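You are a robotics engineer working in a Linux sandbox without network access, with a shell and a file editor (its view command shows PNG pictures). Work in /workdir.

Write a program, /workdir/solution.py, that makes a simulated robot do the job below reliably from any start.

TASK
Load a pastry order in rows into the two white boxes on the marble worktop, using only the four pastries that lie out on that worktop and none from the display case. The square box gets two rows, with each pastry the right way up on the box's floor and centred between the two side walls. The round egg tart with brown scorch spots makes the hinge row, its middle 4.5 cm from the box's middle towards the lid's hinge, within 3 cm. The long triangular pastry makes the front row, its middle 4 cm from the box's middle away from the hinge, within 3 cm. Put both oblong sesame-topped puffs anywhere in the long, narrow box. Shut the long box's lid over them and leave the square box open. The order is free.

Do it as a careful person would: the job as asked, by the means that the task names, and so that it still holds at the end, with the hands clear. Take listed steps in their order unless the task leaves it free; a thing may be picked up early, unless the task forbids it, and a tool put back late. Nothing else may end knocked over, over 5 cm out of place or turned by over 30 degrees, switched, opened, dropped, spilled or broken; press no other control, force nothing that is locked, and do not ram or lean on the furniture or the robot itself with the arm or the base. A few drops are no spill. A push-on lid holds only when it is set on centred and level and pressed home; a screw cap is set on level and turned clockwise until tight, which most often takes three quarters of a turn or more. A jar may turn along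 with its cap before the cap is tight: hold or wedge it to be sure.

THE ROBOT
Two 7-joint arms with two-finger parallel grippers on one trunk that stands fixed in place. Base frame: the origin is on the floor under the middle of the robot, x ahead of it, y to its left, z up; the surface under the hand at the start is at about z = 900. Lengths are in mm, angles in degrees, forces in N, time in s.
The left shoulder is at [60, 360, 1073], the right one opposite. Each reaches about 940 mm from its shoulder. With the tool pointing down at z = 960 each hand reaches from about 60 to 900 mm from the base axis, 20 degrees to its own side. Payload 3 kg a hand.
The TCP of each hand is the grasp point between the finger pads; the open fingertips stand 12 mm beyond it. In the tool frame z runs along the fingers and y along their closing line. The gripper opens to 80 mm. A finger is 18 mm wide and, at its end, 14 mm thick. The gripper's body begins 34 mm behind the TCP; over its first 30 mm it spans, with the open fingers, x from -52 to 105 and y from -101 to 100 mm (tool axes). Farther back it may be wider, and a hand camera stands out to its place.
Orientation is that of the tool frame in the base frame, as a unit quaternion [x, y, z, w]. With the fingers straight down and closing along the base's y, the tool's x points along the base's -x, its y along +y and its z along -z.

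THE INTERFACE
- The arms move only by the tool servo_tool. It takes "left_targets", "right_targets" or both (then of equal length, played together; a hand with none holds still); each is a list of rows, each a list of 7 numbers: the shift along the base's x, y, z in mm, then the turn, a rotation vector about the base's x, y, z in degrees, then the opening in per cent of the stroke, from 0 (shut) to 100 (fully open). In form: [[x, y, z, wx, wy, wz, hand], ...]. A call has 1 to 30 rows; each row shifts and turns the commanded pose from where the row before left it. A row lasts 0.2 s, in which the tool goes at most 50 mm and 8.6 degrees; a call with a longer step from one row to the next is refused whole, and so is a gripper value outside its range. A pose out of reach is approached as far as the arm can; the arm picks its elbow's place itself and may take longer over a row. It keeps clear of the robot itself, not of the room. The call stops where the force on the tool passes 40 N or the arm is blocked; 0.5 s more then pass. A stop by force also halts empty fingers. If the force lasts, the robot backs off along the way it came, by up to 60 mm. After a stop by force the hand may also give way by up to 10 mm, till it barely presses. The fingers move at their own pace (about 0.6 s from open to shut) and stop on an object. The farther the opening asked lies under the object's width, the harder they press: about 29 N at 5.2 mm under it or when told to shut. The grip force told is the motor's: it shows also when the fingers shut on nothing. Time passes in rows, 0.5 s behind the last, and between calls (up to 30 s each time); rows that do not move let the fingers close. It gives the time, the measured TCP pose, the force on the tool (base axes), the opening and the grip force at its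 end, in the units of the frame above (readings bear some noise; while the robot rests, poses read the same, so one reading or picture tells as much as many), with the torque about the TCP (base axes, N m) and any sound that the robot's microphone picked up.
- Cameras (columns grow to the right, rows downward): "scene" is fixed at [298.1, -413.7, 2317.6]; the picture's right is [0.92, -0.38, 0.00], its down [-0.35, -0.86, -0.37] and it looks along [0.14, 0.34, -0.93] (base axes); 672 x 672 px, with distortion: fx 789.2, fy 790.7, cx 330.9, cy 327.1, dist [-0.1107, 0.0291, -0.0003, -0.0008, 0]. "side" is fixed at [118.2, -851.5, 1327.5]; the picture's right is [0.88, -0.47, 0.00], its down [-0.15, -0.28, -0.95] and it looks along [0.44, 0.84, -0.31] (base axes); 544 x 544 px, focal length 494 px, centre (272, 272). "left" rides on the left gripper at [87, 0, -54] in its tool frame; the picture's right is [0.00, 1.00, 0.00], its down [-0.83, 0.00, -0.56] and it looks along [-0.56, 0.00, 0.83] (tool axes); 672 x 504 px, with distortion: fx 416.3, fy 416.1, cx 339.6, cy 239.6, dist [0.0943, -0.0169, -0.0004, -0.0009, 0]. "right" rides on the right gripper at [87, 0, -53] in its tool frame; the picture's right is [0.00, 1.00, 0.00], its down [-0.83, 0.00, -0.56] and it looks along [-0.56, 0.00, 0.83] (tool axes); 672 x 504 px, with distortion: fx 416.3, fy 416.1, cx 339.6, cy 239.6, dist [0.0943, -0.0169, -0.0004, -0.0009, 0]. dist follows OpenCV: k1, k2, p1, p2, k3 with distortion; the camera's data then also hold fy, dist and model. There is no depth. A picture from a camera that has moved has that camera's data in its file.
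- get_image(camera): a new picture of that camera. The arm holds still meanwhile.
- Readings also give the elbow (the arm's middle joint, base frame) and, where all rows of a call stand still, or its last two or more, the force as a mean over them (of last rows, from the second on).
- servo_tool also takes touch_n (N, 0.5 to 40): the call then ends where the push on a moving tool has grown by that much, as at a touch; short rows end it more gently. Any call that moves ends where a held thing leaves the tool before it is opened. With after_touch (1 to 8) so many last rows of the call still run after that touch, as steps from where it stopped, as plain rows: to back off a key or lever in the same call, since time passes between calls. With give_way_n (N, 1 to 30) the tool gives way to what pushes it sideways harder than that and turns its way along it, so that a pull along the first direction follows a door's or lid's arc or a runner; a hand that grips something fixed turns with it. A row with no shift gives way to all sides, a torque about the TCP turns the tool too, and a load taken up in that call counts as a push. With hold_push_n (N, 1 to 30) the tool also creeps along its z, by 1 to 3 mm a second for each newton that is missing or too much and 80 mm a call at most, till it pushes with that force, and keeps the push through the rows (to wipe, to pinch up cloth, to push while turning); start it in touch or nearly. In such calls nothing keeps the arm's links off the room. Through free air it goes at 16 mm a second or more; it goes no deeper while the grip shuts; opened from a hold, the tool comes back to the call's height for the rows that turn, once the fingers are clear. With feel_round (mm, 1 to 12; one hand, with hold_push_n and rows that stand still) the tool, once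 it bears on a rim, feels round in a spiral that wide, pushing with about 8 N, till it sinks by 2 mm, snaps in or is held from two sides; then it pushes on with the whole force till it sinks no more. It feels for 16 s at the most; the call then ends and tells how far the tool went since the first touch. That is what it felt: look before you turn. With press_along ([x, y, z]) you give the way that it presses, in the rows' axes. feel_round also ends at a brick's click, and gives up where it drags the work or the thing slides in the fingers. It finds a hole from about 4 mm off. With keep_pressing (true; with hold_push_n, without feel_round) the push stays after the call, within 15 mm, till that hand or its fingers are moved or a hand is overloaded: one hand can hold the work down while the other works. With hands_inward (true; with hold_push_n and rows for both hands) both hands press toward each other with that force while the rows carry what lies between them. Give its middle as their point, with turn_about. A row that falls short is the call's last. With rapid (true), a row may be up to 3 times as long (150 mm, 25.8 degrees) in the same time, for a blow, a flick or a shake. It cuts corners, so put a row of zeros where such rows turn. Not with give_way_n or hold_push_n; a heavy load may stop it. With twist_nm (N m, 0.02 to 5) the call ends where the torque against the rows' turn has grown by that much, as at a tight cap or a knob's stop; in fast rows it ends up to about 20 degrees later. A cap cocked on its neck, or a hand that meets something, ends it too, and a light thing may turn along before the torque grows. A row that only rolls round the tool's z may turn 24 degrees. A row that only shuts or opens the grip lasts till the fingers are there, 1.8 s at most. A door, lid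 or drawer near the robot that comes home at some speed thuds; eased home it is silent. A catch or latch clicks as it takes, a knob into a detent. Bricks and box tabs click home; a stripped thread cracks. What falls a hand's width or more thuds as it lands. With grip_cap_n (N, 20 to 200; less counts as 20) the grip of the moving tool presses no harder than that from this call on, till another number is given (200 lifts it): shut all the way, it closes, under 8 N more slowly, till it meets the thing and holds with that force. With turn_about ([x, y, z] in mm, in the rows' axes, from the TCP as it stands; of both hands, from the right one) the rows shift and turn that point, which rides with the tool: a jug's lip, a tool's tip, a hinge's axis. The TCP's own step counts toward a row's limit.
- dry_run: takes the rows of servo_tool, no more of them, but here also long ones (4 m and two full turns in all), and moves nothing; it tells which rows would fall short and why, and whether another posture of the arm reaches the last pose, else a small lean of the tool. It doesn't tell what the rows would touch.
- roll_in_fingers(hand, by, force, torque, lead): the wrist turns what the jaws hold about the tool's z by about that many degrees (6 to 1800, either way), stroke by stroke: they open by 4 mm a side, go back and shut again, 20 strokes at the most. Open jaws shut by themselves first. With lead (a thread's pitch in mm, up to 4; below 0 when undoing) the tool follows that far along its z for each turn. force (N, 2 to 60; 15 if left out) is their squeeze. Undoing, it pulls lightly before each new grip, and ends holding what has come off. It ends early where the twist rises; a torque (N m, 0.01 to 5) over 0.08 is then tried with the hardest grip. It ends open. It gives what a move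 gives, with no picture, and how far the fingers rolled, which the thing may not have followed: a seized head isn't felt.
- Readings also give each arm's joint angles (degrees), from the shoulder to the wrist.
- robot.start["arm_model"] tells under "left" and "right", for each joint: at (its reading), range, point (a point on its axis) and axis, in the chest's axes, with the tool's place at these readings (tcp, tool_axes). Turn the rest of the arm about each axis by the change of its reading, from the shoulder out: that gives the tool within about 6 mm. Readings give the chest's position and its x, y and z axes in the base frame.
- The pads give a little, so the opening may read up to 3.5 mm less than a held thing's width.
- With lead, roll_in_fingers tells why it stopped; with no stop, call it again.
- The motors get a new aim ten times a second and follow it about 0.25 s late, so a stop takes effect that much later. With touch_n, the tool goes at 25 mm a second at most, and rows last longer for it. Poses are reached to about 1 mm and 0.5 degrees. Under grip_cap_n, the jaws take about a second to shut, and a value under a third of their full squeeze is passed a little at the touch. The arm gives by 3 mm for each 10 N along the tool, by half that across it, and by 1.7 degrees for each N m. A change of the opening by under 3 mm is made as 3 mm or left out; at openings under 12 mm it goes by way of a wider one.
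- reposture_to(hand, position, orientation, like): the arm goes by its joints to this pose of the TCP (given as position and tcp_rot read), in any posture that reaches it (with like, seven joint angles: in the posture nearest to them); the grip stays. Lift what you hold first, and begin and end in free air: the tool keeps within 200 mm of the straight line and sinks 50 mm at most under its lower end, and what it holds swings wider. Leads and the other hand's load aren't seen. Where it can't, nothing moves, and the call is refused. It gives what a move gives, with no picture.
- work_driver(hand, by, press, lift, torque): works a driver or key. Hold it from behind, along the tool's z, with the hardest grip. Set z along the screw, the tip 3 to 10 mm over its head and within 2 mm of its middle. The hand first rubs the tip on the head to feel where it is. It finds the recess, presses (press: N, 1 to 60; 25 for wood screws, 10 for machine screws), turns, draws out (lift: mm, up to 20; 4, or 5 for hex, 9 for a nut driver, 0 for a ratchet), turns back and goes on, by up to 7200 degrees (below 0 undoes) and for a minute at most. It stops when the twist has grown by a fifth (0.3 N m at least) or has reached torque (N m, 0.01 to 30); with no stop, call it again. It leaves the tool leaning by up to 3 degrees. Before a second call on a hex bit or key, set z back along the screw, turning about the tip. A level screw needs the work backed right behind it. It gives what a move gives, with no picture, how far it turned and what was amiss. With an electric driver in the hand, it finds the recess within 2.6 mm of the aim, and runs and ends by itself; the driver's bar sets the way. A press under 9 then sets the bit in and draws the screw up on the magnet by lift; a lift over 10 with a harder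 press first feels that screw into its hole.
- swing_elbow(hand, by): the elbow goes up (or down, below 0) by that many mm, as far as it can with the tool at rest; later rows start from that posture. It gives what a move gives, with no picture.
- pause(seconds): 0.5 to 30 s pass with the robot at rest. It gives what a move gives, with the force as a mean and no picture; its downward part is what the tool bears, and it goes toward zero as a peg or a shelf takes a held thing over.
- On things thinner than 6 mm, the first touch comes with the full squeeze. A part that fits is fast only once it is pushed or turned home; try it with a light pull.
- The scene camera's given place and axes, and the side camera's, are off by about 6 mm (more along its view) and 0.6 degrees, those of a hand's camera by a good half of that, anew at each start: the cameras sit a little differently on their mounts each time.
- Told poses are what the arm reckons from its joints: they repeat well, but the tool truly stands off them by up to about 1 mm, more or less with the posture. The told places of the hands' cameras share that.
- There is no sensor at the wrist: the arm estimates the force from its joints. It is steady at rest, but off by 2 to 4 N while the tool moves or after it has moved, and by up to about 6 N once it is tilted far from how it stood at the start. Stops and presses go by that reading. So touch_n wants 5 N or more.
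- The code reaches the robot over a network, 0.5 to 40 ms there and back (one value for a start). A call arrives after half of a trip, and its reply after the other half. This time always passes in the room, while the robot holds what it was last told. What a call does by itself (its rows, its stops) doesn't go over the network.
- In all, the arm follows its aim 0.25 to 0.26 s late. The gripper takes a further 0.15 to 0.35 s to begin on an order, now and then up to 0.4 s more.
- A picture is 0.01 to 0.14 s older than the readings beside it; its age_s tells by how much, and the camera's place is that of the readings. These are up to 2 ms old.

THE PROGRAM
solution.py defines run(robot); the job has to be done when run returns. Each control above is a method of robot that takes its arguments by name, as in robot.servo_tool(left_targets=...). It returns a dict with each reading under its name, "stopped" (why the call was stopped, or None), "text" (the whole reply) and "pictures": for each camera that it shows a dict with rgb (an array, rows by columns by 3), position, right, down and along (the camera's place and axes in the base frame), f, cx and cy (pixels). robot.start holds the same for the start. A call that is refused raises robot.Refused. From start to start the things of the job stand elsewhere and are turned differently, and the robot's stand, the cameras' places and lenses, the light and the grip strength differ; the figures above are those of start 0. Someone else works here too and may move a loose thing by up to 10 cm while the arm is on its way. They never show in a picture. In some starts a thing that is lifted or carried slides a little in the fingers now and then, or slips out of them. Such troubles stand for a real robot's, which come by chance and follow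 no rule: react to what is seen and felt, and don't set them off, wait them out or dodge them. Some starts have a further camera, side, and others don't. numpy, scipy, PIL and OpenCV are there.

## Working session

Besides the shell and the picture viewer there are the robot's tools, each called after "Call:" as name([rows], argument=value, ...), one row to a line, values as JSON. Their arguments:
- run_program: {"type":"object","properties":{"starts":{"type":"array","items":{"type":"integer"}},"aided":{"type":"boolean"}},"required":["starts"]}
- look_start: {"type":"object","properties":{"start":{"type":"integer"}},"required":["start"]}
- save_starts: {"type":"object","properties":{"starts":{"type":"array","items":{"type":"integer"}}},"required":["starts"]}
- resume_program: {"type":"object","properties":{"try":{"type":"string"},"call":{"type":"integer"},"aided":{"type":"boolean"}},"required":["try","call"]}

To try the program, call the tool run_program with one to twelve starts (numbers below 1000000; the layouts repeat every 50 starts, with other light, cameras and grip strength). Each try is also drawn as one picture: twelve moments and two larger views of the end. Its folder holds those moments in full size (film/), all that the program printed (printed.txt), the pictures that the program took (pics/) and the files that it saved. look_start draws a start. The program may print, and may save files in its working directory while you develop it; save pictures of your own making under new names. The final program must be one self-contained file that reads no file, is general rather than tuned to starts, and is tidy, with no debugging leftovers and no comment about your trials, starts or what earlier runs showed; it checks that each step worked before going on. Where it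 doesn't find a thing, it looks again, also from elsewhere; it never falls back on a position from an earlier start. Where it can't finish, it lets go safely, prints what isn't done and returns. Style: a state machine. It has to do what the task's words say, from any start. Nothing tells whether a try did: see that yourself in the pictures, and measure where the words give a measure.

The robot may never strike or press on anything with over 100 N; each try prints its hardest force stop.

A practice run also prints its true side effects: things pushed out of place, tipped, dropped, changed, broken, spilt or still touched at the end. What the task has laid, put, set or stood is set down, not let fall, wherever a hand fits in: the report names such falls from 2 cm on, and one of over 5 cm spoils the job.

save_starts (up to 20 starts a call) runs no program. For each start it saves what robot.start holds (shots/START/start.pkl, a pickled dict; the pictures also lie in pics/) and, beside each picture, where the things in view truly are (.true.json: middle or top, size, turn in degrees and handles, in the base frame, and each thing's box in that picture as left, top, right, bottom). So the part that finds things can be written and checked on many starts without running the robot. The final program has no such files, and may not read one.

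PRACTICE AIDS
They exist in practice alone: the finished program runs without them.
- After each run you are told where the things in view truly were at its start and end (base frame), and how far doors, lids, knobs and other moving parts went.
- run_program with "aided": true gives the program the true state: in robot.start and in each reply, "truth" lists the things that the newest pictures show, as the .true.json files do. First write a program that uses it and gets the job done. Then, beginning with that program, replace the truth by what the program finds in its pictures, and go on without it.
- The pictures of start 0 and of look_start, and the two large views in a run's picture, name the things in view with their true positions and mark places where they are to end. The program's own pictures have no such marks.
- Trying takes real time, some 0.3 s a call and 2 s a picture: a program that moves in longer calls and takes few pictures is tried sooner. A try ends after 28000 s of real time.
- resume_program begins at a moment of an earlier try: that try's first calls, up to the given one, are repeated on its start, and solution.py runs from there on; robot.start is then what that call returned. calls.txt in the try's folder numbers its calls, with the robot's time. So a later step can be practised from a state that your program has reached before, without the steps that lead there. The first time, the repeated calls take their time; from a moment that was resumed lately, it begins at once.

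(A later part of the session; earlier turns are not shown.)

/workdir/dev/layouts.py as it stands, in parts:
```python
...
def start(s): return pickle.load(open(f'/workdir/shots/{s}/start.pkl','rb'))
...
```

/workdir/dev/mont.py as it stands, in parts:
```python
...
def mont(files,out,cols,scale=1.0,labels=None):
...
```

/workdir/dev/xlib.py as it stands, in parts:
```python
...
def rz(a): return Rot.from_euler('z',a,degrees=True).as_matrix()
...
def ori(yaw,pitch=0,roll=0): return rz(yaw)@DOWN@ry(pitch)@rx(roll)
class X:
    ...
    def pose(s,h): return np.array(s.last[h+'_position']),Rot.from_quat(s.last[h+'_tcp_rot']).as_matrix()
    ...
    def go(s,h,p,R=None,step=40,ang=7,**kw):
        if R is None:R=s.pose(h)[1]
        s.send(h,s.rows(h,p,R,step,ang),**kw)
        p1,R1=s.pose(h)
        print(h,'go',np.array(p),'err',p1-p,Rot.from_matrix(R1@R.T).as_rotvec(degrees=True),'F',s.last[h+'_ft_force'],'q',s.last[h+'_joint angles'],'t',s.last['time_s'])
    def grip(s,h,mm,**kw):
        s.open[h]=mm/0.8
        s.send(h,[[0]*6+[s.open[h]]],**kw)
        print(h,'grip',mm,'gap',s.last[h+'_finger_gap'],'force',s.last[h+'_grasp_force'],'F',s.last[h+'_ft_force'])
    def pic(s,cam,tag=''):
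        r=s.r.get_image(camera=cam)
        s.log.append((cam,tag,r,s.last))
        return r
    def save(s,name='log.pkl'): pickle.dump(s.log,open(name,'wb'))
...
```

View /workdir/dev/m1.png

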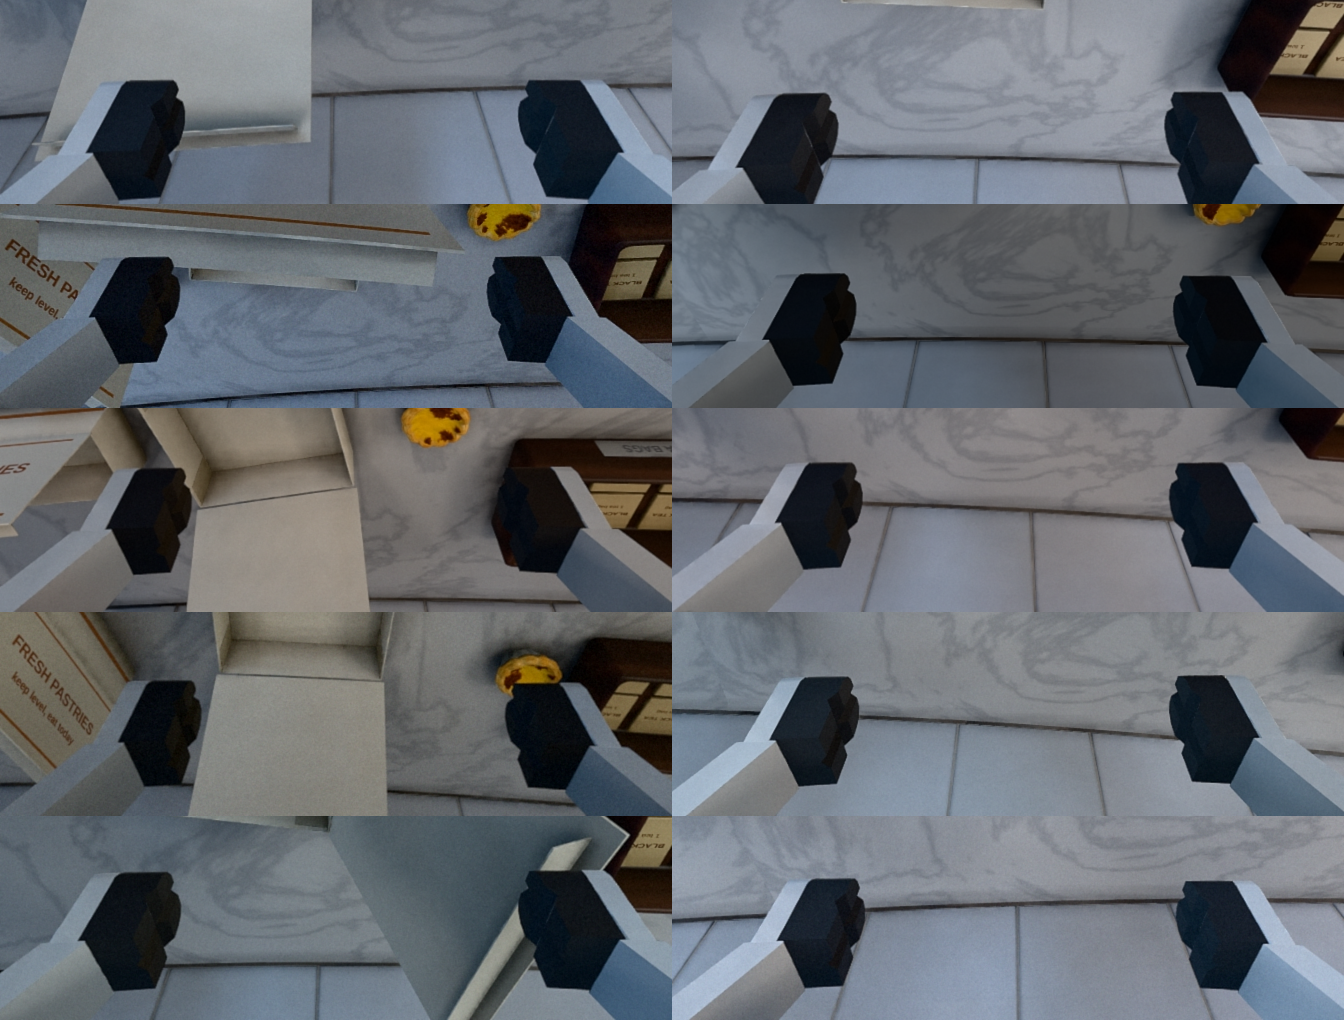

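```bash
cd /workdir; python3 - <<'E'
import sys,pickle,numpy as np
from scipy.spatial.transform import Rotation as Rot
np.set_printoptions(precision=3,suppress=True,linewidth=200)
L=pickle.load(open('runs/003_start0/log.pkl','rb'))
for cam,tag,r,last in L:
    p=r['pictures'][cam];R=Rot.from_quat(last[cam+'_tcp_rot']).as_matrix();o=np.array(last[cam+'_position'])
    print(cam,tag,R.T@(p['position']-o),R.T@p['along'],R.T@p['right'],p['age_s'])
E
cat > dev/kin.py <<'E'
def spin(axis,ang):
    K=np.array([[0,-axis[2],axis[1]],[axis[2],0,-axis[0]],[-axis[1],axis[0],0]])
    return np.eye(3)+np.sin(ang)[:,None,None]*K+(1-np.cos(ang))[:,None,None]*(K@K)
class Kin:
    def __init__(s,start,h):
        m=start['arm_model'][h];C=np.array(start['chest axes']).T;c=np.array(start['chest position'])
        s.at=np.array(m['at']);s.lo,s.hi=np.array(m['range']).T
        s.pt=np.array(m['point'])@C.T+c;s.ax=np.array(m['axis'])@C.T;s.ax/=np.linalg.norm(s.ax,axis=1)[:,None]
        s.tcp=C@m['tcp']+c;s.R=Rot.from_matrix(C@np.array(m['tool_axes']).T).as_matrix()
        s.sign=1 if h=='left' else -1
    def fk(s,q):
        n=len(q);R=np.tile(np.eye(3),(n,1,1));t=np.zeros((n,3));P=np.zeros((n,7,3));A=np.zeros((n,7,3))
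        for j in range(7):
            P[:,j]=R@s.pt[j]+t;A[:,j]=R@s.ax[j]
            R=R@spin(s.ax[j],np.radians(q[:,j]-s.at[j]));t=P[:,j]-R@s.pt[j]
        return R@s.tcp+t,R@s.R,P,A
    def ik(s,p,R,q,it=40,margin=4):
        q=q.copy();lo=s.lo+margin;hi=s.hi-margin
        for k in range(it):
            p1,R1,P,A=s.fk(q)
            e=np.concatenate([(p-p1)/300,Rot.from_matrix(R@R1.transpose(0,2,1)).as_rotvec()],1)
            J=np.concatenate([np.cross(A,p1[:,None]-P)/300,A],2).transpose(0,2,1)
            pull=np.radians(np.clip(q,lo+12,hi-12)-q)*0.5;pull[:,2]-=0.1*np.radians(q[:,2])
            if k>it-8: pull*=0
            e2=e-(J@pull[...,None])[...,0]
            dq=pull+(J.transpose(0,2,1)@np.linalg.solve(J@J.transpose(0,2,1)+1e-3*np.eye(6),e2[...,None]))[...,0]
            dq/=np.maximum(1,np.abs(dq).max(1,keepdims=True)/0.4)
            q=np.clip(q+np.degrees(dq),lo,hi)
        return q,np.linalg.norm(e,axis=1)*300
    def solve(s,p,R):
        d=np.array(p)-s.pt[0];az=np.degrees(np.arctan2(d[1],d[0]));yaw=np.degrees(np.arctan2(-R[0,1],R[1,1]))
        q7=s.sign*(yaw-az);q7=(q7+225)%360-225
        q,e=s.ik(np.array([p],float),R[None],np.array([[-s.sign*az,10,0,100,0,90,q7]]))
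        return q[0],e[0]
def repos(x,h,p,R):
    if not hasattr(x,'kin'): x.kin={a:Kin(x.r.start,a) for a in('left','right')} if 'arm_model' in x.r.start else None
    q,e=x.kin[h].solve(p,R)
    x.last=x.r.reposture_to(hand=h,position=[float(v) for v in p],orientation=[float(v) for v in Rot.from_matrix(R).as_quat()],like=[float(v) for v in q])
    p1,R1=x.pose(h)
    print(h,'repos',np.array(p),'like',q,round(e,1),'got',x.last[h+'_joint angles'],'err',p1-p,Rot.from_matrix(R1@R.T).as_rotvec(degrees=True),'t',x.last['time_s'],x.last['stopped'])
def tr(x,cam='scene',*names):
    r=x.pic(cam)
    for t in r['truth']:
        if 'top' not in t and any(n in t['name'] for n in names): print('   T',t['name'],t['centre'],t.get('yaw'),t.get('tilt'),t.get('foot_top_z'),t.get('now'))
    return r
E
cat > dev/x2.py <<'E'
def U(a): return np.array([np.cos(np.radians(a)),np.sin(np.radians(a)),0])
def run(robot):
    x=X(robot);h='right';Z=np.array([0,0,1.])
    box=np.array([705,-308,0.]);hd=4
    for k,(c,yaw,side) in enumerate([((474,-285,0),93,-1),((664,-48,0),18,1)]):
        R=ori(yaw);p=np.array(c)+U(yaw)*-12+Z*921
        repos(x,h,p+Z*250,R)
        x.go(h,p+Z*50,R);x.pic(h,'pre')
        x.grip(h,66)
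        x.go(h,p,R,step=10);x.pic(h,'at')
        if k==0:
            for g in (52,49,46,43): x.grip(h,g); r=robot.pause(seconds=1);print('   ',r[h+'_finger_gap'],r[h+'_grasp_force'])
        else: x.grip(h,0);r=robot.pause(seconds=1);print('   ',r[h+'_finger_gap'],r[h+'_grasp_force'])
        x.go(h,p+Z*60,R,step=10);print(x.last[h+'_finger_gap'],x.last[h+'_grasp_force']);tr(x,h,'sesame')
        x.go(h,p+Z*200,R)
        R=ori(hd);p=box+U(hd)*-12+U(hd+90)*side*42+Z*923
        x.go(h,p+Z*200,R);tr(x,h,'sesame','long')
        x.go(h,p+Z*60,R,step=20);tr(x,h,'sesame','long')
        x.go(h,p,R,step=5,touch_n=6);tr(x,h,'sesame','long')
        x.grip(h,58)
        x.go(h,p+Z*200,R,step=20);tr(x,h,'sesame','long')
    x.save()
E
cat dev/xlib.py dev/kin.py dev/x2.py > solution.py
```

```text
left curry [ 85.699   0.671 -52.5  ] [-0.561 -0.001  0.828] [-0.001  1.    -0.   ] 0.047
left curry [ 85.732   0.568 -52.22 ] [-0.562 -0.001  0.827] [-0.001  1.     0.001] 0.031
left curry [ 85.502   0.714 -52.641] [-0.561 -0.     0.828] [-0.  1. -0.] 0.023
left curry top [ 85.749   0.745 -52.5  ] [-0.563 -0.001  0.826] [-0.001  1.     0.   ] 0.041
left curry side [ 85.502   0.599 -52.441] [-0.561 -0.001  0.828] [-0.001  1.     0.   ] 0.025
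left tart top [ 85.501   0.862 -52.407] [-0.563 -0.     0.826] [-0.002  1.    -0.001] 0.036
left tart side [ 85.6     0.268 -52.111] [-0.563 -0.     0.826] [-0.001  1.    -0.   ] 0.019
right ses top [ 87.598   0.023 -53.431] [-0.562  0.001  0.827] [ 0.001  1.    -0.001] 0.023
right ses side [ 87.544  -0.35  -53.511] [-0.561  0.001  0.828] [ 0.     1.    -0.001] 0.041
right long [ 87.601   0.233 -53.6  ] [-0.562 -0.001  0.827] [-0.002  1.     0.   ] 0.027
right long top [ 87.772   0.178 -53.498] [-0.562 -0.001  0.827] [-0.001  1.     0.001] 0.028
right long side [ 87.412   0.116 -53.517] [-0.562 -0.     0.827] [-0.001  1.    -0.   ] 0.025
right hand y [ 87.886   0.063 -53.736] [-0.563 -0.001  0.827] [-0.     1.     0.001] 0.05
right hand x [ 87.692  -0.028 -53.626] [-0.563 -0.     0.827] [-0.  1.  0.] 0.049
right hand -x [ 87.663   0.072 -53.404] [-0.563 -0.001  0.827] [-0.001  1.     0.   ] 0.031
```

Call:
run_program(starts=[0], aided=true)

```text
start 0: the program ran to its end; ended at 57 s after 46 calls; force stops 0; side effects: pork puff broken; pork puff broken; picture: runs/004_start0/film.png
truly, at the start (base frame, mm): portuguese egg tart middle [656.0, 321.0, 915.0], turned -117.0 degrees; four-tart box top [636.0, 88.0, 901.0], turned -86.0 degrees; curry puff middle [471.0, 408.0, 918.0], turned -86.0 degrees; sesame pork puff middle [664.0, -48.0, 919.0], turned -162.0 degrees; long puff box top [705.0, -308.0, 901.0], turned -86.0 degrees; sesame pork puff middle [474.0, -285.0, 919.0], turned -87.0 degrees; long puff box lid middle [762.0, -304.0, 1008.0], turned to 98.0 degrees (shut 0.0, open 115.0); four-tart box lid middle [767.0, 97.0, 1038.0], turned to 115.0 degrees (shut 0.0, open 115.0); four-tart box middle [636.0, 88.0, 925.0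], turned -86.0 degrees; long puff box middle [705.0, -308.0, 926.0], turned -86.0 degrees
truly, at the end (base frame, mm): portuguese egg tart middle [656.0, 321.0, 915.0], turned -117.0 degrees; four-tart box top [636.0, 96.0, 901.0], turned -86.0 degrees; curry puff middle [471.0, 408.0, 918.0], turned -86.0 degrees; sesame pork puff middle [702.0, -261.0, 923.0], turned -175.0 degrees; long puff box top [704.0, -305.0, 901.0], turned -87.0 degrees; sesame pork puff middle [507.0, -252.0, 913.0], turned -93.0 degrees; long puff box lid middle [762.0, -302.0, 1008.0], turned to 98.3 degrees (shut 0.0, open 115.0); long puff box middle [704.0, -305.0, 926.0], turned -87.0 degrees; four-tart box lid middle [767.0, 105.0, 1038.0], turned to 115.0 degrees (shut 0.0, open 115.0); tongs middle [676.0, -536.0, 915.0], turned 4.0 degrees; four-tart box middle [636.0, 96.0, 925.0], turned -86.0 degrees
truly, parts that move: long puff box lid turns from 0 (shut) to 115 (open) degrees: 98 at the start, 98 to 98.3 on the way, 98.3 at the end; four-tart box lid turns from 0 (shut) to 115 (open) degrees: 115 at the start, 115 to 115 on the way, 115 at the end
0.2] [ 0.1 -0.3  0.2] F [-0.2, 0.7, 0.7] q [26.4, 29.9, 1.2, 99.2, -0.9, 50.6, 9.9] t 39.7
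right grip 0 gap 20.5 force 25.0 F [-0.7, 0.7, 0.6]
    16.6 19.3
right go [652.6 -51.7 981. ] err [-0.1 -0.5  0. ] [-0.1  0.2  0.1] F [-0.5, 0.7, -0.8] q [26.2, 25.7, 1.5, 96.2, -0.8, 58.4, 9.8] t 44.6
16.6 19.1
   T sesame pork puff [665.0, -48.0, 979.0] -161.0 1 [959.0, 1000.0] None
   T sesame pork puff [507.0, -252.0, 913.0] -93.0 8 [888.0, 938.0] None
right go [ 652.6  -51.7 1121. ] err [-0.1 -0.2  0. ] [-0.1  0.2  0.1] F [0.5, 0.2, 0.0] q [25.9, 20.6, 1.9, 83.2, -0.7, 76.6, 9.8] t 46.0
right go [ 690.1 -266.9 1123. ] err [0.6 0.2 0.7] [ 0.  -0.1  0.2] F [0.2, 0.2, -0.4] q [13.5, 14.3, -5.8, 92.1, 1.5, 73.6, 3.3] t 47.9
   T sesame pork puff [704.0, -266.0, 1122.0] -175.0 1 [1102.0, 1142.0] None
   T sesame pork puff [507.0, -252.0, 913.0] -93.0 8 [888.0, 938.0] None
   T long puff box lid [761.0, -307.0, 1008.0] None None None 98.0
   T long puff box [703.0, -312.0, 926.0] -85.0 0 [900.0, 952.0] None
right go [ 690.1 -266.9  983. ] err [-0.4  0.7 -0.6] [ 0.1 -0.1 -0.3] F [0.1, 0.4, -0.1] q [13.1, 20.2, -5.1, 104.8, 2.2, 55.0, 3.4] t 50.1
   T sesame pork puff [703.0, -265.0, 977.0] -175.0 4 [954.0, 999.0] None
   T sesame pork puff [507.0, -252.0, 913.0] -93.0 8 [888.0, 938.0] None
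   T long puff box lid [761.0, -307.0, 1008.0] None None None 98.3
   T long puff box [704.0, -312.0, 926.0] -85.0 0 [900.0, 952.0] None
STOPPED stopped in row 12 (right hand): the force on the tool changed by as much as was asked; the commanded pose now lies on the row's line, as far along as the tool got
right go [ 690.1 -266.9  923. ] err [-0.5 -1.1  7.9] [0.  0.  0.2] F [-0.4, 0.6, -0.4] q [14.8, 24.4, -7.0, 106.8, 3.9, 49.1, 1.7] t 53.0
   T sesame pork puff [703.0, -267.0, 925.0] -175.0 3 [903.0, 947.0] None
   T sesame pork puff [507.0, -252.0, 913.0] -93.0 8 [888.0, 938.0] None
   T long puff box lid [763.0, -308.0, 1008.0] None None None 98.3
   T long puff box [705.0, -311.0, 926.0] -86.0 0 [900.0, 952.0] None
right grip 58 gap 57.6 force 0.1 F [-0.1, 0.3, 0.9]
right go [ 690.1 -266.9 1123. ] err [-0.6  0.6  0.6] [0.1 0.  0.2] F [0.2, 0.4, 0.0] q [14.7, 14.1, -7.1, 92.3, 1.9, 73.7, 3.1] t 57.2
   T sesame pork puff [702.0, -261.0, 923.0] -175.0 0 [904.0, 943.0] None
   T sesame pork puff [507.0, -252.0, 913.0] -93.0 8 [888.0, 938.0] None
   T long puff box lid [762.0, -302.0, 1008.0] None None None 98.3
   T long puff box [704.0, -305.0, 926.0] -87.0 0 [900.0, 952.0] None
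```

```bash
cd /workdir; cut -c1-230 runs/004_start0/printed.txt | head -42
```

```text
right repos [ 474.6 -297.  1171. ] like [  8.6 -25.4  -0.  129.9   0.   75.6 -84.3] 0.0 got [9.8, -25.6, -0.9, 130.0, -0.5, 75.4, -83.8] err [-0.5  0.1  0.4] [ 0.  -0.2 -0.2] t 3.1 None
right go [ 474.6 -297.   971. ] err [ 0.1  0.2 -0.4] [-0.1  0.1  0.2] F [0.5, 0.6, 1.2] q [10.3, -13.2, -1.6, 149.8, -0.7, 43.5, -84.0] t 4.8
right grip 66 gap 65.9 force 0.1 F [0.6, 0.5, 0.9]
right go [ 474.6 -297.   921. ] err [ 3.6 -0.2 12.6] [ 0.5 -2.2 -0. ] F [-2.4, -2.6, 25.0] q [10.3, -8.7, -1.9, 152.5, -0.2, 34.0, -84.4] t 7.2
right grip 52 gap 52.2 force 1.6 F [1.8, 0.4, 18.6]
    52.5 1.7
right grip 49 gap 49.9 force 1.3 F [2.0, 2.5, 17.9]
    49.9 1.3
right grip 46 gap 46.7 force 1.6 F [3.1, 2.4, 16.9]
    46.7 1.7
right grip 43 gap 43.2 force 1.0 F [1.7, 2.1, 16.8]
    43.2 1.4
right go [ 474.6 -297.   981. ] err [-3.  -1.  -8.2] [-0.1  1.2 -0. ] F [0.6, 0.1, -0.8] q [10.3, -13.7, -1.8, 149.5, -0.4, 45.3, -84.2] t 19.2
42.6 0.1
   T sesame pork puff [664.0, -48.0, 919.0] -162.0 0 [900.0, 939.0] None
   T sesame pork puff [507.0, -252.0, 913.0] -93.0 8 [888.0, 938.0] None
right go [ 474.6 -297.  1121. ] err [-0.  -0.4  0.3] [-0.3  0.2  0.1] F [0.2, 0.7, -0.3] q [10.5, -24.4, -1.6, 136.3, -1.1, 68.3, -83.6] t 20.6
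right go [ 696.  -350.7 1123. ] err [-0.1  0.5 -1.1] [ 0.2  0.  -0.3] F [0.2, 0.8, 0.7] q [3.0, 14.0, -2.4, 92.7, 0.8, 73.4, -3.3] t 23.7
   T sesame pork puff [664.0, -48.0, 919.0] -162.0 0 [900.0, 939.0] None
   T sesame pork puff [507.0, -252.0, 913.0] -93.0 8 [888.0, 938.0] None
   T long puff box lid [762.0, -304.0, 1008.0] None None None 98.0
   T long puff box [705.0, -308.0, 926.0] -86.0 0 [900.0, 952.0] None
right go [ 696.  -350.7  983. ] err [ 0.2 -0.4  1.5] [-0.3 -0.1  0.2] F [1.2, 0.3, 0.7] q [2.9, 19.9, -2.2, 104.8, 0.5, 55.2, -3.7] t 25.6
   T sesame pork puff [664.0, -48.0, 919.0] -162.0 0 [900.0, 939.0] None
   T sesame pork puff [507.0, -252.0, 913.0] -93.0 8 [888.0, 938.0] None
   T long puff box lid [762.0, -304.0, 1008.0] None None None 98.0
   T long puff box [705.0, -308.0, 926.0] -86.0 0 [900.0, 952.0] None
right go [ 696.  -350.7  923. ] err [ 0.1 -0.7 -0.3] [ 0.1 -0.2  0.2] F [-0.6, -0.1, 2.3] q [2.5, 24.7, -1.9, 107.4, 1.2, 47.7, -4.2] t 28.7
   T sesame pork puff [664.0, -48.0, 919.0] -162.0 0 [900.0, 939.0] None
   T sesame pork puff [507.0, -252.0, 913.0] -93.0 8 [888.0, 938.0] None
   T long puff box lid [762.0, -304.0, 1008.0] None None None 98.0
   T long puff box [705.0, -308.0, 926.0] -86.0 0 [900.0, 952.0] None
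right grip 58 gap 57.6 force 0.0 F [-0.6, 0.0, 2.2]
right go [ 696.  -350.7 1123. ] err [-0.4  0.6  0.1] [ 0.   0.  -0.2] F [-0.3, 0.9, 0.7] q [2.7, 13.9, -2.0, 92.6, 0.5, 73.5, -3.2] t 32.4
   T sesame pork puff [664.0, -48.0, 919.0] -162.0 0 [900.0, 939.0] None
   T sesame pork puff [507.0, -252.0, 913.0] -93.0 8 [888.0, 938.0] None
   T long puff box lid [761.0, -307.0, 1008.0] None None None 98.0
   T long puff box [703.0, -312.0, 926.0] -85.0 0 [900.0, 952.0] None
right repos [ 652.6  -51.7 1171. ] like [27.5 20.7 -0.  75.8  0.  83.5  9.5] 0.0 got [26.8, 20.8, 0.6, 75.6, -0.3, 83.7, 9.7] err [ 0.8 -1.7 -0.2] [-0.1  0.1 -0.2] t 34.6 None
right go [652.6 -51.7 971. ] err [-1.5  1.5 -0.1] [0.2 0.  0.2] F [0.5, 0.1, 0.6] q [26.4, 26.1, 1.4, 97.3, -0.4, 56.5, 9.7] t 36.9
right grip 66 gap 65.6 force 0.0 F [0.5, 0.1, 0.3]
right go [652.6 -51.7 921. ] err [ 0.  -0.1  0.2] [ 0.1 -0.3  0.2] F [-0.2, 0.7, 0.7] q [26.4, 29.9, 1.2, 99.2, -0.9, 50.6, 9.9] t 39.7
```

View /workdir/runs/004_start0/film.png

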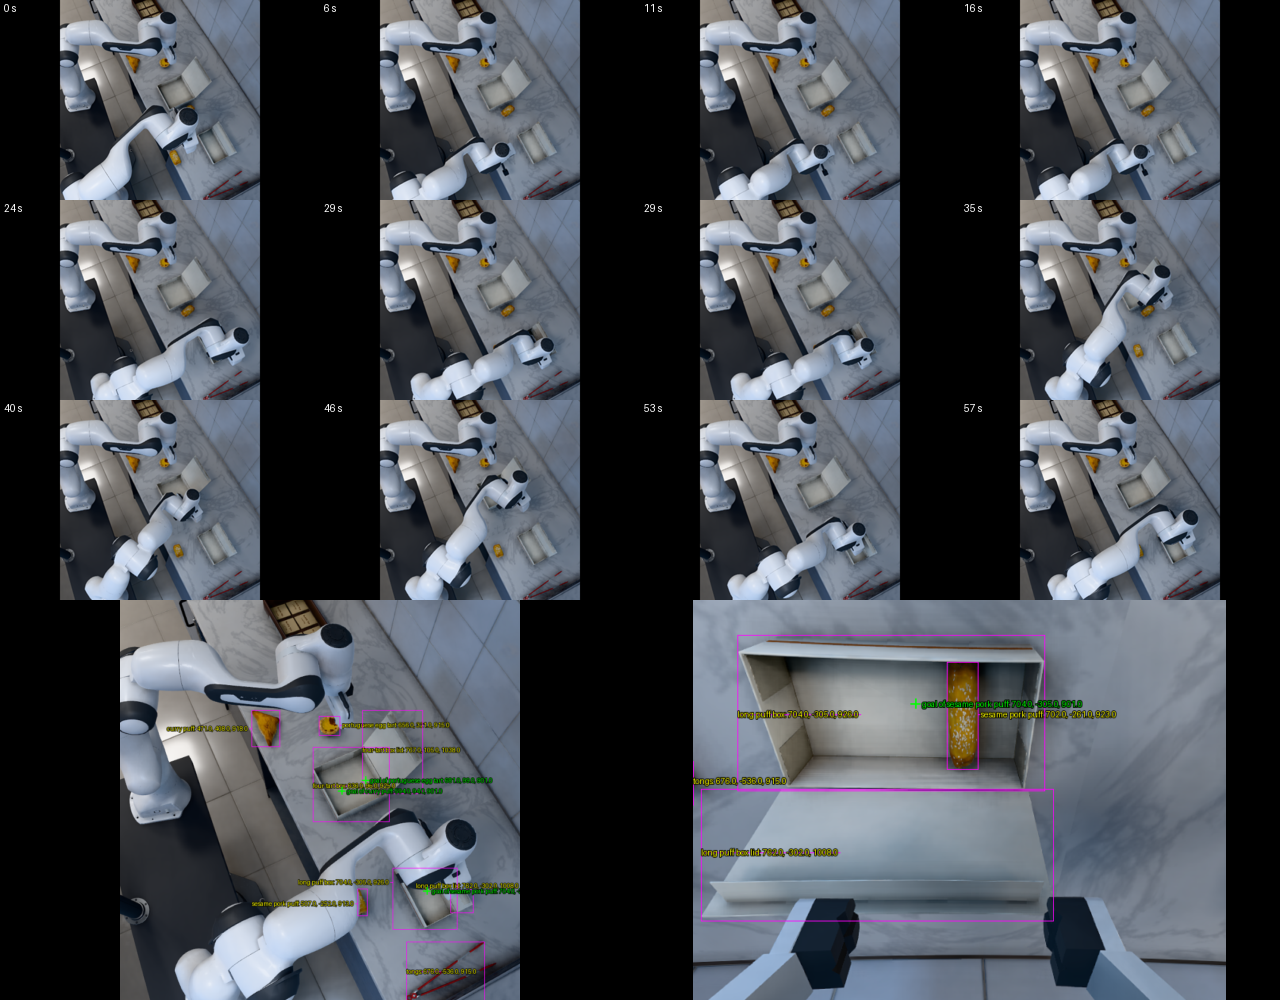

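```bash
cd /workdir; python3 - <<'E'
import sys,pickle,numpy as np
sys.path.insert(0,'dev');from mont import mont
L=pickle.load(open('runs/004_start0/log.pkl','rb'))
ims=[];lab=[]
for i in (0,1,6,7,8,11):
    cam,tag,r,last=L[i]
    ims.append(r['pictures'][cam]['rgb'][:,:,::-1]);lab.append(f"{i} {tag} t={last['time_s']}")
    print(i,[(t['centre'],t['yaw']) for t in r['truth'] if 'sesame' in t['name']])
mont(ims,'dev/m1.png',3,0.8,lab)
E
```

```text
0 [([664.0, -48.0, 919.0], -162.0), ([518.0, -254.0, 919.0], -89.0)]
1 [([664.0, -48.0, 919.0], -162.0), ([519.0, -251.0, 912.0], -89.0)]
6 [([664.0, -48.0, 919.0], -162.0), ([507.0, -252.0, 913.0], -93.0)]
7 [([664.0, -48.0, 919.0], -162.0), ([507.0, -252.0, 913.0], -93.0)]
8 [([664.0, -48.0, 919.0], -162.0), ([507.0, -252.0, 913.0], -93.0)]
11 [([703.0, -265.0, 977.0], -175.0), ([507.0, -252.0, 913.0], -93.0)]
```

View /workdir/dev/m1.png

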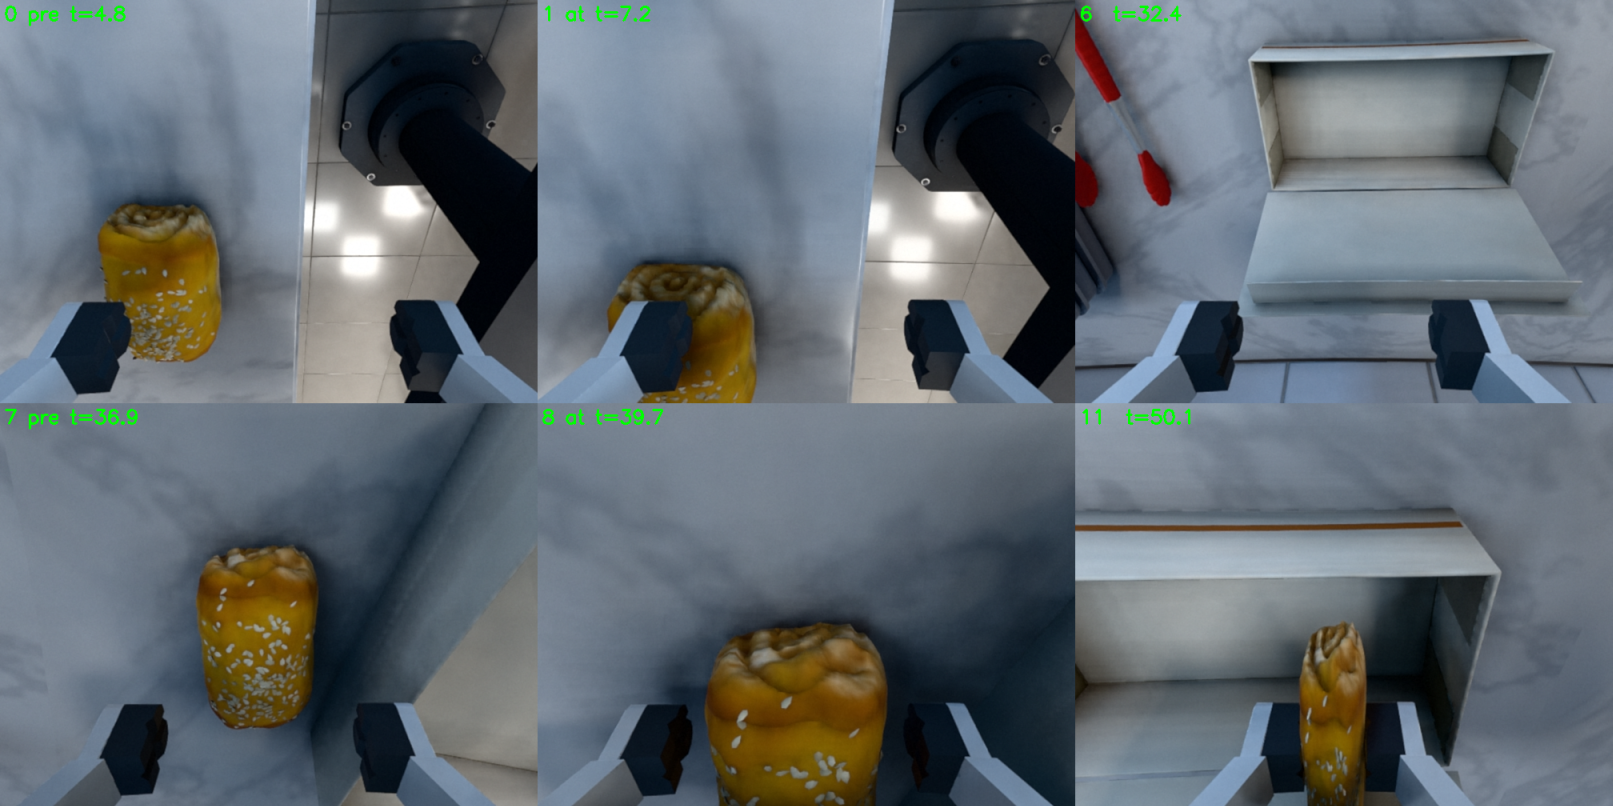

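```bash
cd /workdir
cat > dev/x3.py <<'E'
def U(a): return np.array([np.cos(np.radians(a)),np.sin(np.radians(a)),0])
Z=np.array([0,0,1.])
def find(x,h,name,near):
    r=x.pic(h,name)
    t=min([t for t in r['truth'] if name in t['name'] and 'top' not in t],key=lambda t:np.linalg.norm(np.array(t['centre'][:2])-near[:2]))
    print('   T',t['name'],t['centre'],t.get('yaw'),t.get('tilt'),t.get('foot_top_z'),t.get('now'))
    return np.array(t['centre'][:2]+[0]),t.get('yaw')
def run(robot):
    x=X(robot)
    for h,name,c,yaw,gaps,z in [('right','sesame',(474,-285,0),93,(66,51,48,45,42,39),920),('left','tart',(656,321,0),0,(80,74,71,68,65,62),922),('left','curry',(471,408,0),-86,(80,77,74,71,68,65),919)]:
        c=np.array(c,float);R=ori(yaw)
        repos(x,h,c+Z*1180,R)
        x.go(h,c+Z*1010,R);c,y=find(x,h,name,c)
        if name=='sesame': R=ori(y+180)
        x.grip(h,gaps[0])
        x.go(h,c+Z*965,R);c,y=find(x,h,name,c)
        x.go(h,c+Z*z,R,step=10,touch_n=5);find(x,h,name,c)
        for g in gaps[1:]:
            x.grip(h,g); r=robot.pause(seconds=1);print('   ',r[h+'_finger_gap'],r[h+'_grasp_force'])
            if r[h+'_grasp_force']>2.5: break
        x.go(h,c+Z*(z+60),R,step=10);print(x.last[h+'_finger_gap'],x.last[h+'_grasp_force']);find(x,h,name,c)
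        x.go(h,c+Z*(z+160),R@rz(40),step=50,ang=8.5);x.go(h,c+Z*(z+60),R,step=50,ang=8.5);print(x.last[h+'_finger_gap'],x.last[h+'_grasp_force']);find(x,h,name,c)
        x.go(h,c+Z*z,R,step=10,touch_n=5)
        x.grip(h,80);find(x,h,name,c)
        x.go(h,c+Z*1010,R);find(x,h,name,c)
        x.go(h,c+Z*1180,R)
    x.save()
E
cat dev/xlib.py dev/kin.py dev/x3.py > solution.py
```

```text
(no output)
```

Call:
run_program(starts=[0], aided=true)

```text
start 0: the program ran to its end; ended at 99 s after 87 calls; force stops 0; side effects: portuguese tart tipped; pork puff broken; portuguese tart was dropped, not set down; picture: runs/005_start0/film.png
truly, at the start (base frame, mm): portuguese egg tart middle [656.0, 321.0, 915.0], turned -117.0 degrees; four-tart box top [636.0, 88.0, 901.0], turned -86.0 degrees; curry puff middle [471.0, 408.0, 918.0], turned -86.0 degrees; sesame pork puff middle [664.0, -48.0, 919.0], turned -162.0 degrees; long puff box top [705.0, -308.0, 901.0], turned -86.0 degrees; sesame pork puff middle [474.0, -285.0, 919.0], turned -87.0 degrees; long puff box lid middle [762.0, -304.0, 1008.0], turned to 98.0 degrees (shut 0.0, open 115.0); four-tart box lid middle [767.0, 97.0, 1038.0], turned to 115.0 degrees (shut 0.0, open 115.0); four-tart box middle [636.0, 88.0, 925.0], turned -86.0 degrees; long puff box middle [705.0, -308.0, 926.0], turned -86.0 degrees
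truly, at the end (base frame, mm): portuguese egg tart middle [776.0, 486.0, 926.0], turned 172.0 degrees; four-tart box top [636.0, 88.0, 901.0], turned -86.0 degrees; curry puff middle [471.0, 409.0, 918.0], turned -85.0 degrees; sesame pork puff middle [664.0, -48.0, 919.0], turned -162.0 degrees; long puff box top [705.0, -308.0, 901.0], turned -86.0 degrees; sesame pork puff middle [475.0, -284.0, 919.0], turned -90.0 degrees; long puff box lid middle [762.0, -304.0, 1008.0], turned to 98.0 degrees (shut 0.0, open 115.0); long puff box middle [705.0, -308.0, 926.0], turned -86.0 degrees; tongs middle [676.0, -536.0, 915.0], turned 4.0 degrees; four-tart box middle [636.0, 88.0, 925.0], turned -86.0 degrees
truly, parts that move: long puff box lid turns from 0 (shut) to 115 (open) degrees: 98 at the start, 98 to 98 on the way, 98 at the end; four-tart box lid turns from 0 (shut) to 115 (open) degrees: 115 at the start, 115 to 115 on the way, 115 at the end
ke [ -6.6 -26.5   0.  129.4   0.   77.  -92.7] 0.0 got [-7.5, -26.4, 0.7, 129.2, 0.1, 77.2, -92.9] err [0.  0.1 0.8] [ 0.2  0.1 -0.1] t 68.3 None
left go [ 471.  408. 1010.] err [-0.9 -0.2 -1.1] [ 0.  -0.2 -0. ] F [1.7, -0.3, 2.6] q [-6.5, -18.7, -0.2, 148.6, -0.1, 49.9, -92.6] t 69.8
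   T curry puff [471.0, 408.0, 918.0] -86.0 0 [900.0, 936.0] None
left grip 80 gap 79.7 force 0.0 F [1.8, -0.1, 2.5]
left go [471. 408. 965.] err [0.3 0.2 0.6] [-0.4 -0.1 -0. ] F [1.8, -0.9, 0.9] q [-6.1, -13.6, -0.7, 151.1, 0.4, 42.6, -93.1] t 71.4
   T curry puff [471.0, 408.0, 918.0] -86.0 0 [900.0, 936.0] None
left go [471. 408. 919.] err [-0.1  0.  -0.9] [ 0.2  0.3 -0. ] F [1.7, 0.3, 1.0] q [-6.1, -7.1, -0.5, 153.0, -0.5, 34.4, -92.2] t 73.8
   T curry puff [471.0, 408.0, 918.0] -86.0 0 [900.0, 936.0] None
left grip 77 gap 76.8 force 0.0 F [1.7, 0.3, 1.0]
    76.8 0.0
left grip 74 gap 73.9 force 0.2 F [1.7, 0.3, 0.8]
    73.9 0.2
STOPPED stopped in row 1 (left hand): the held thing left the tool; the commanded pose is now the measured one
left grip 71 gap 69.4 force 1.7 F [1.4, -0.1, 1.5]
    69.4 1.5
left grip 68 gap 68.2 force 1.9 F [1.8, -0.5, 0.1]
    68.2 1.3
STOPPED stopped in row 1 (left hand): the held thing left the tool; the commanded pose is now the measured one
left grip 65 gap 63.4 force 3.5 F [1.4, -0.4, 0.2]
    63.4 4.0
left go [471. 408. 979.] err [ 0.4 -0.4 -0.4] [ 0.2  0.3 -0. ] F [1.6, 1.0, -0.7] q [-5.8, -15.1, -0.7, 150.1, -0.6, 45.2, -92.1] t 89.1
63.4 3.8
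   T curry puff [471.0, 408.0, 977.0] -85.0 1 [959.0, 996.0] None
left go [ 471.  408. 1079.] err [-0.5 -0.2  0.5] [-0.4 -0.3  0. ] F [1.1, -1.0, -0.5] q [0.5, -24.2, -6.8, 142.2, -2.8, 61.6, -130.3] t 90.6
left go [471. 408. 979.] err [0.1 0.3 0. ] [-0.   0.3  0.2] F [1.0, -0.3, 0.8] q [-4.9, -15.1, -1.8, 150.1, -0.6, 45.3, -92.0] t 92.1
63.4 4.0
   T curry puff [471.0, 408.0, 978.0] -85.0 1 [959.0, 996.0] None
left go [471. 408. 919.] err [ 0.2  0.6 -0.1] [-0.2 -0.2 -0. ] F [0.5, 0.8, 2.9] q [-4.6, -7.3, -2.3, 153.1, -0.1, 34.1, -92.7] t 95.0
left grip 80 gap 80.0 force 0.1 F [0.2, 0.7, 2.5]
   T curry puff [471.0, 409.0, 918.0] -85.0 0 [900.0, 936.0] None
left go [ 471.  408. 1010.] err [-0.1  0.   0.4] [-0.1 -0.1 -0. ] F [2.1, 1.3, 0.5] q [-4.4, -18.7, -2.3, 148.3, -0.8, 50.3, -92.0] t 97.3
   T curry puff [471.0, 409.0, 918.0] -85.0 0 [900.0, 936.0] None
left go [ 471.  408. 1180.] err [-0.2 -0.3  0. ] [-0.   0.2 -0. ] F [1.2, 0.9, 0.8] q [-5.5, -26.4, -0.9, 129.4, -0.5, 77.2, -92.2] t 99.0
```

```bash
cd /workdir; d=$(ls -d runs/* | tail -1); grep -v ' go \|repos' $d/printed.txt | cut -c1-130; grep STOPPED -A1 $d/printed.txt | cut -c1-150
```

```text
   T sesame pork puff [474.0, -285.0, 919.0] -87.0 0 [900.0, 938.0] None
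right grip 66 gap 65.9 force 0.1 F [-0.3, 1.1, 0.6]
   T sesame pork puff [474.0, -285.0, 919.0] -87.0 0 [900.0, 938.0] None
   T sesame pork puff [474.0, -285.0, 919.0] -87.0 0 [900.0, 938.0] None
right grip 51 gap 50.9 force 0.1 F [-0.4, -0.1, 1.0]
    50.9 0.1
right grip 48 gap 48.0 force 0.1 F [-0.4, -0.1, 0.9]
    48.0 0.0
right grip 45 gap 43.5 force 0.8 F [-0.5, -0.1, 0.9]
    43.5 1.6
STOPPED stopped in row 1 (right hand): the held thing left the tool; the commanded pose is now the measured one
right grip 42 gap 40.0 force 3.8 F [-0.5, -0.1, 0.9]
    41.0 0.6
STOPPED stopped in row 1 (right hand): the held thing left the tool; the commanded pose is now the measured one
right grip 39 gap 34.2 force 15.2 F [-0.4, -0.4, 2.2]
    39.0 1.4
38.7 0.0
   T sesame pork puff [474.0, -284.0, 919.0] -91.0 0 [900.0, 938.0] None
38.7 0.1
   T sesame pork puff [474.0, -284.0, 919.0] -91.0 0 [900.0, 938.0] None
STOPPED stopped in row 5 (right hand): the force on the tool changed by as much as was asked; the commanded pose now lies on the r
right grip 80 gap 80.0 force 0.0 F [0.1, 0.2, 1.4]
   T sesame pork puff [475.0, -284.0, 919.0] -90.0 0 [900.0, 938.0] None
   T sesame pork puff [475.0, -284.0, 919.0] -90.0 0 [900.0, 938.0] None
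   T portuguese egg tart [656.0, 321.0, 915.0] -117.0 0 [900.0, 931.0] None
left grip 80 gap 80.0 force 0.2 F [0.2, -1.2, 0.9]
   T portuguese egg tart [656.0, 321.0, 915.0] -117.0 0 [900.0, 931.0] None
   T portuguese egg tart [656.0, 321.0, 915.0] -117.0 0 [900.0, 931.0] None
left grip 74 gap 73.9 force 0.0 F [2.2, 0.3, 2.8]
    73.9 0.0
left grip 71 gap 71.0 force 0.0 F [2.2, 0.4, 2.7]
    71.0 0.6
STOPPED stopped in row 1 (left hand): the held thing left the tool; the commanded pose is now the measured one
left grip 68 gap 67.8 force 1.1 F [2.2, 0.4, 2.9]
    67.8 0.9
STOPPED stopped in row 1 (left hand): the held thing left the tool; the commanded pose is now the measured one
left grip 65 gap 63.7 force 2.1 F [2.3, 0.5, 2.9]
    63.7 2.2
STOPPED stopped in row 1 (left hand): the held thing left the tool; the commanded pose is now the measured one
left grip 62 gap 55.7 force 9.8 F [2.2, 0.4, 3.0]
    61.8 24.8
STOPPED stopped in row 1 (left hand): the held thing left the tool; the commanded pose is now the measured one
55.4 8.7
   T portuguese egg tart [656.0, 321.0, 917.0] -117.0 0 [902.0, 933.0] None
61.8 0.1
   T portuguese egg tart [775.0, 486.0, 926.0] 172.0 58 [882.0, 970.0] None
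left grip 80 gap 79.7 force 0.1 F [1.0, 0.6, 2.2]
   T portuguese egg tart [776.0, 486.0, 926.0] 172.0 58 [882.0, 970.0] None
   T portuguese egg tart [776.0, 486.0, 926.0] 172.0 58 [882.0, 970.0] None
   T curry puff [471.0, 408.0, 918.0] -86.0 0 [900.0, 936.0] None
left grip 80 gap 79.7 force 0.0 F [1.8, -0.1, 2.5]
   T curry puff [471.0, 408.0, 918.0] -86.0 0 [900.0, 936.0] None
   T curry puff [471.0, 408.0, 918.0] -86.0 0 [900.0, 936.0] None
left grip 77 gap 76.8 force 0.0 F [1.7, 0.3, 1.0]
    76.8 0.0
left grip 74 gap 73.9 force 0.2 F [1.7, 0.3, 0.8]
    73.9 0.2
STOPPED stopped in row 1 (left hand): the held thing left the tool; the commanded pose is now the measured one
left grip 71 gap 69.4 force 1.7 F [1.4, -0.1, 1.5]
    69.4 1.5
left grip 68 gap 68.2 force 1.9 F [1.8, -0.5, 0.1]
    68.2 1.3
STOPPED stopped in row 1 (left hand): the held thing left the tool; the commanded pose is now the measured one
left grip 65 gap 63.4 force 3.5 F [1.4, -0.4, 0.2]
    63.4 4.0
63.4 3.8
   T curry puff [471.0, 408.0, 977.0] -85.0 1 [959.0, 996.0] None
63.4 4.0
   T curry puff [471.0, 408.0, 978.0] -85.0 1 [959.0, 996.0] None
left grip 80 gap 80.0 force 0.1 F [0.2, 0.7, 2.5]
   T curry puff [471.0, 409.0, 918.0] -85.0 0 [900.0, 936.0] None
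   T curry puff [471.0, 409.0, 918.0] -85.0 0 [900.0, 936.0] None
STOPPED stopped in row 1 (right hand): the held thing left the tool; the commanded pose is now the measured one
right grip 42 gap 40.0 force 3.8 F [-0.5, -0.1, 0.9]
--
STOPPED stopped in row 1 (right hand): the held thing left the tool; the commanded pose is now the measured one
right grip 39 gap 34.2 force 15.2 F [-0.4, -0.4, 2.2]
--
STOPPED stopped in row 5 (right hand): the force on the tool changed by as much as was asked; the commanded pose now lies on the row's line, as far al
right go [ 474. -285.  920.] err [ 0.3  0.2 20.6] [ 0.1 -0.2  0.1] F [0.3, 0.4, 1.3] q [12.1, -9.3, -1.9, 151.2, -0.4, 37.9, -82.6] t 29.4
--
STOPPED stopped in row 1 (left hand): the held thing left the tool; the commanded pose is now the measured one
left grip 68 gap 67.8 force 1.1 F [2.2, 0.4, 2.9]
--
STOPPED stopped in row 1 (left hand): the held thing left the tool; the commanded pose is now the measured one
left grip 65 gap 63.7 force 2.1 F [2.3, 0.5, 2.9]
--
STOPPED stopped in row 1 (left hand): the held thing left the tool; the commanded pose is now the measured one
left grip 62 gap 55.7 force 9.8 F [2.2, 0.4, 3.0]
--
STOPPED stopped in row 1 (left hand): the held thing left the tool; the commanded pose is now the measured one
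left go [656. 321. 982.] err [ -0.4   0.3 -58.4] [ 0.   0.  -0.5] F [2.4, 0.7, 2.0] q [3.9, 18.9, -0.2, 116.5, 0.1, 44.7, 3.2] t 54.7
--
STOPPED stopped in row 1 (left hand): the held thing left the tool; the commanded pose is now the measured one
left grip 71 gap 69.4 force 1.7 F [1.4, -0.1, 1.5]
--
STOPPED stopped in row 1 (left hand): the held thing left the tool; the commanded pose is now the measured one
left grip 65 gap 63.4 force 3.5 F [1.4, -0.4, 0.2]
```

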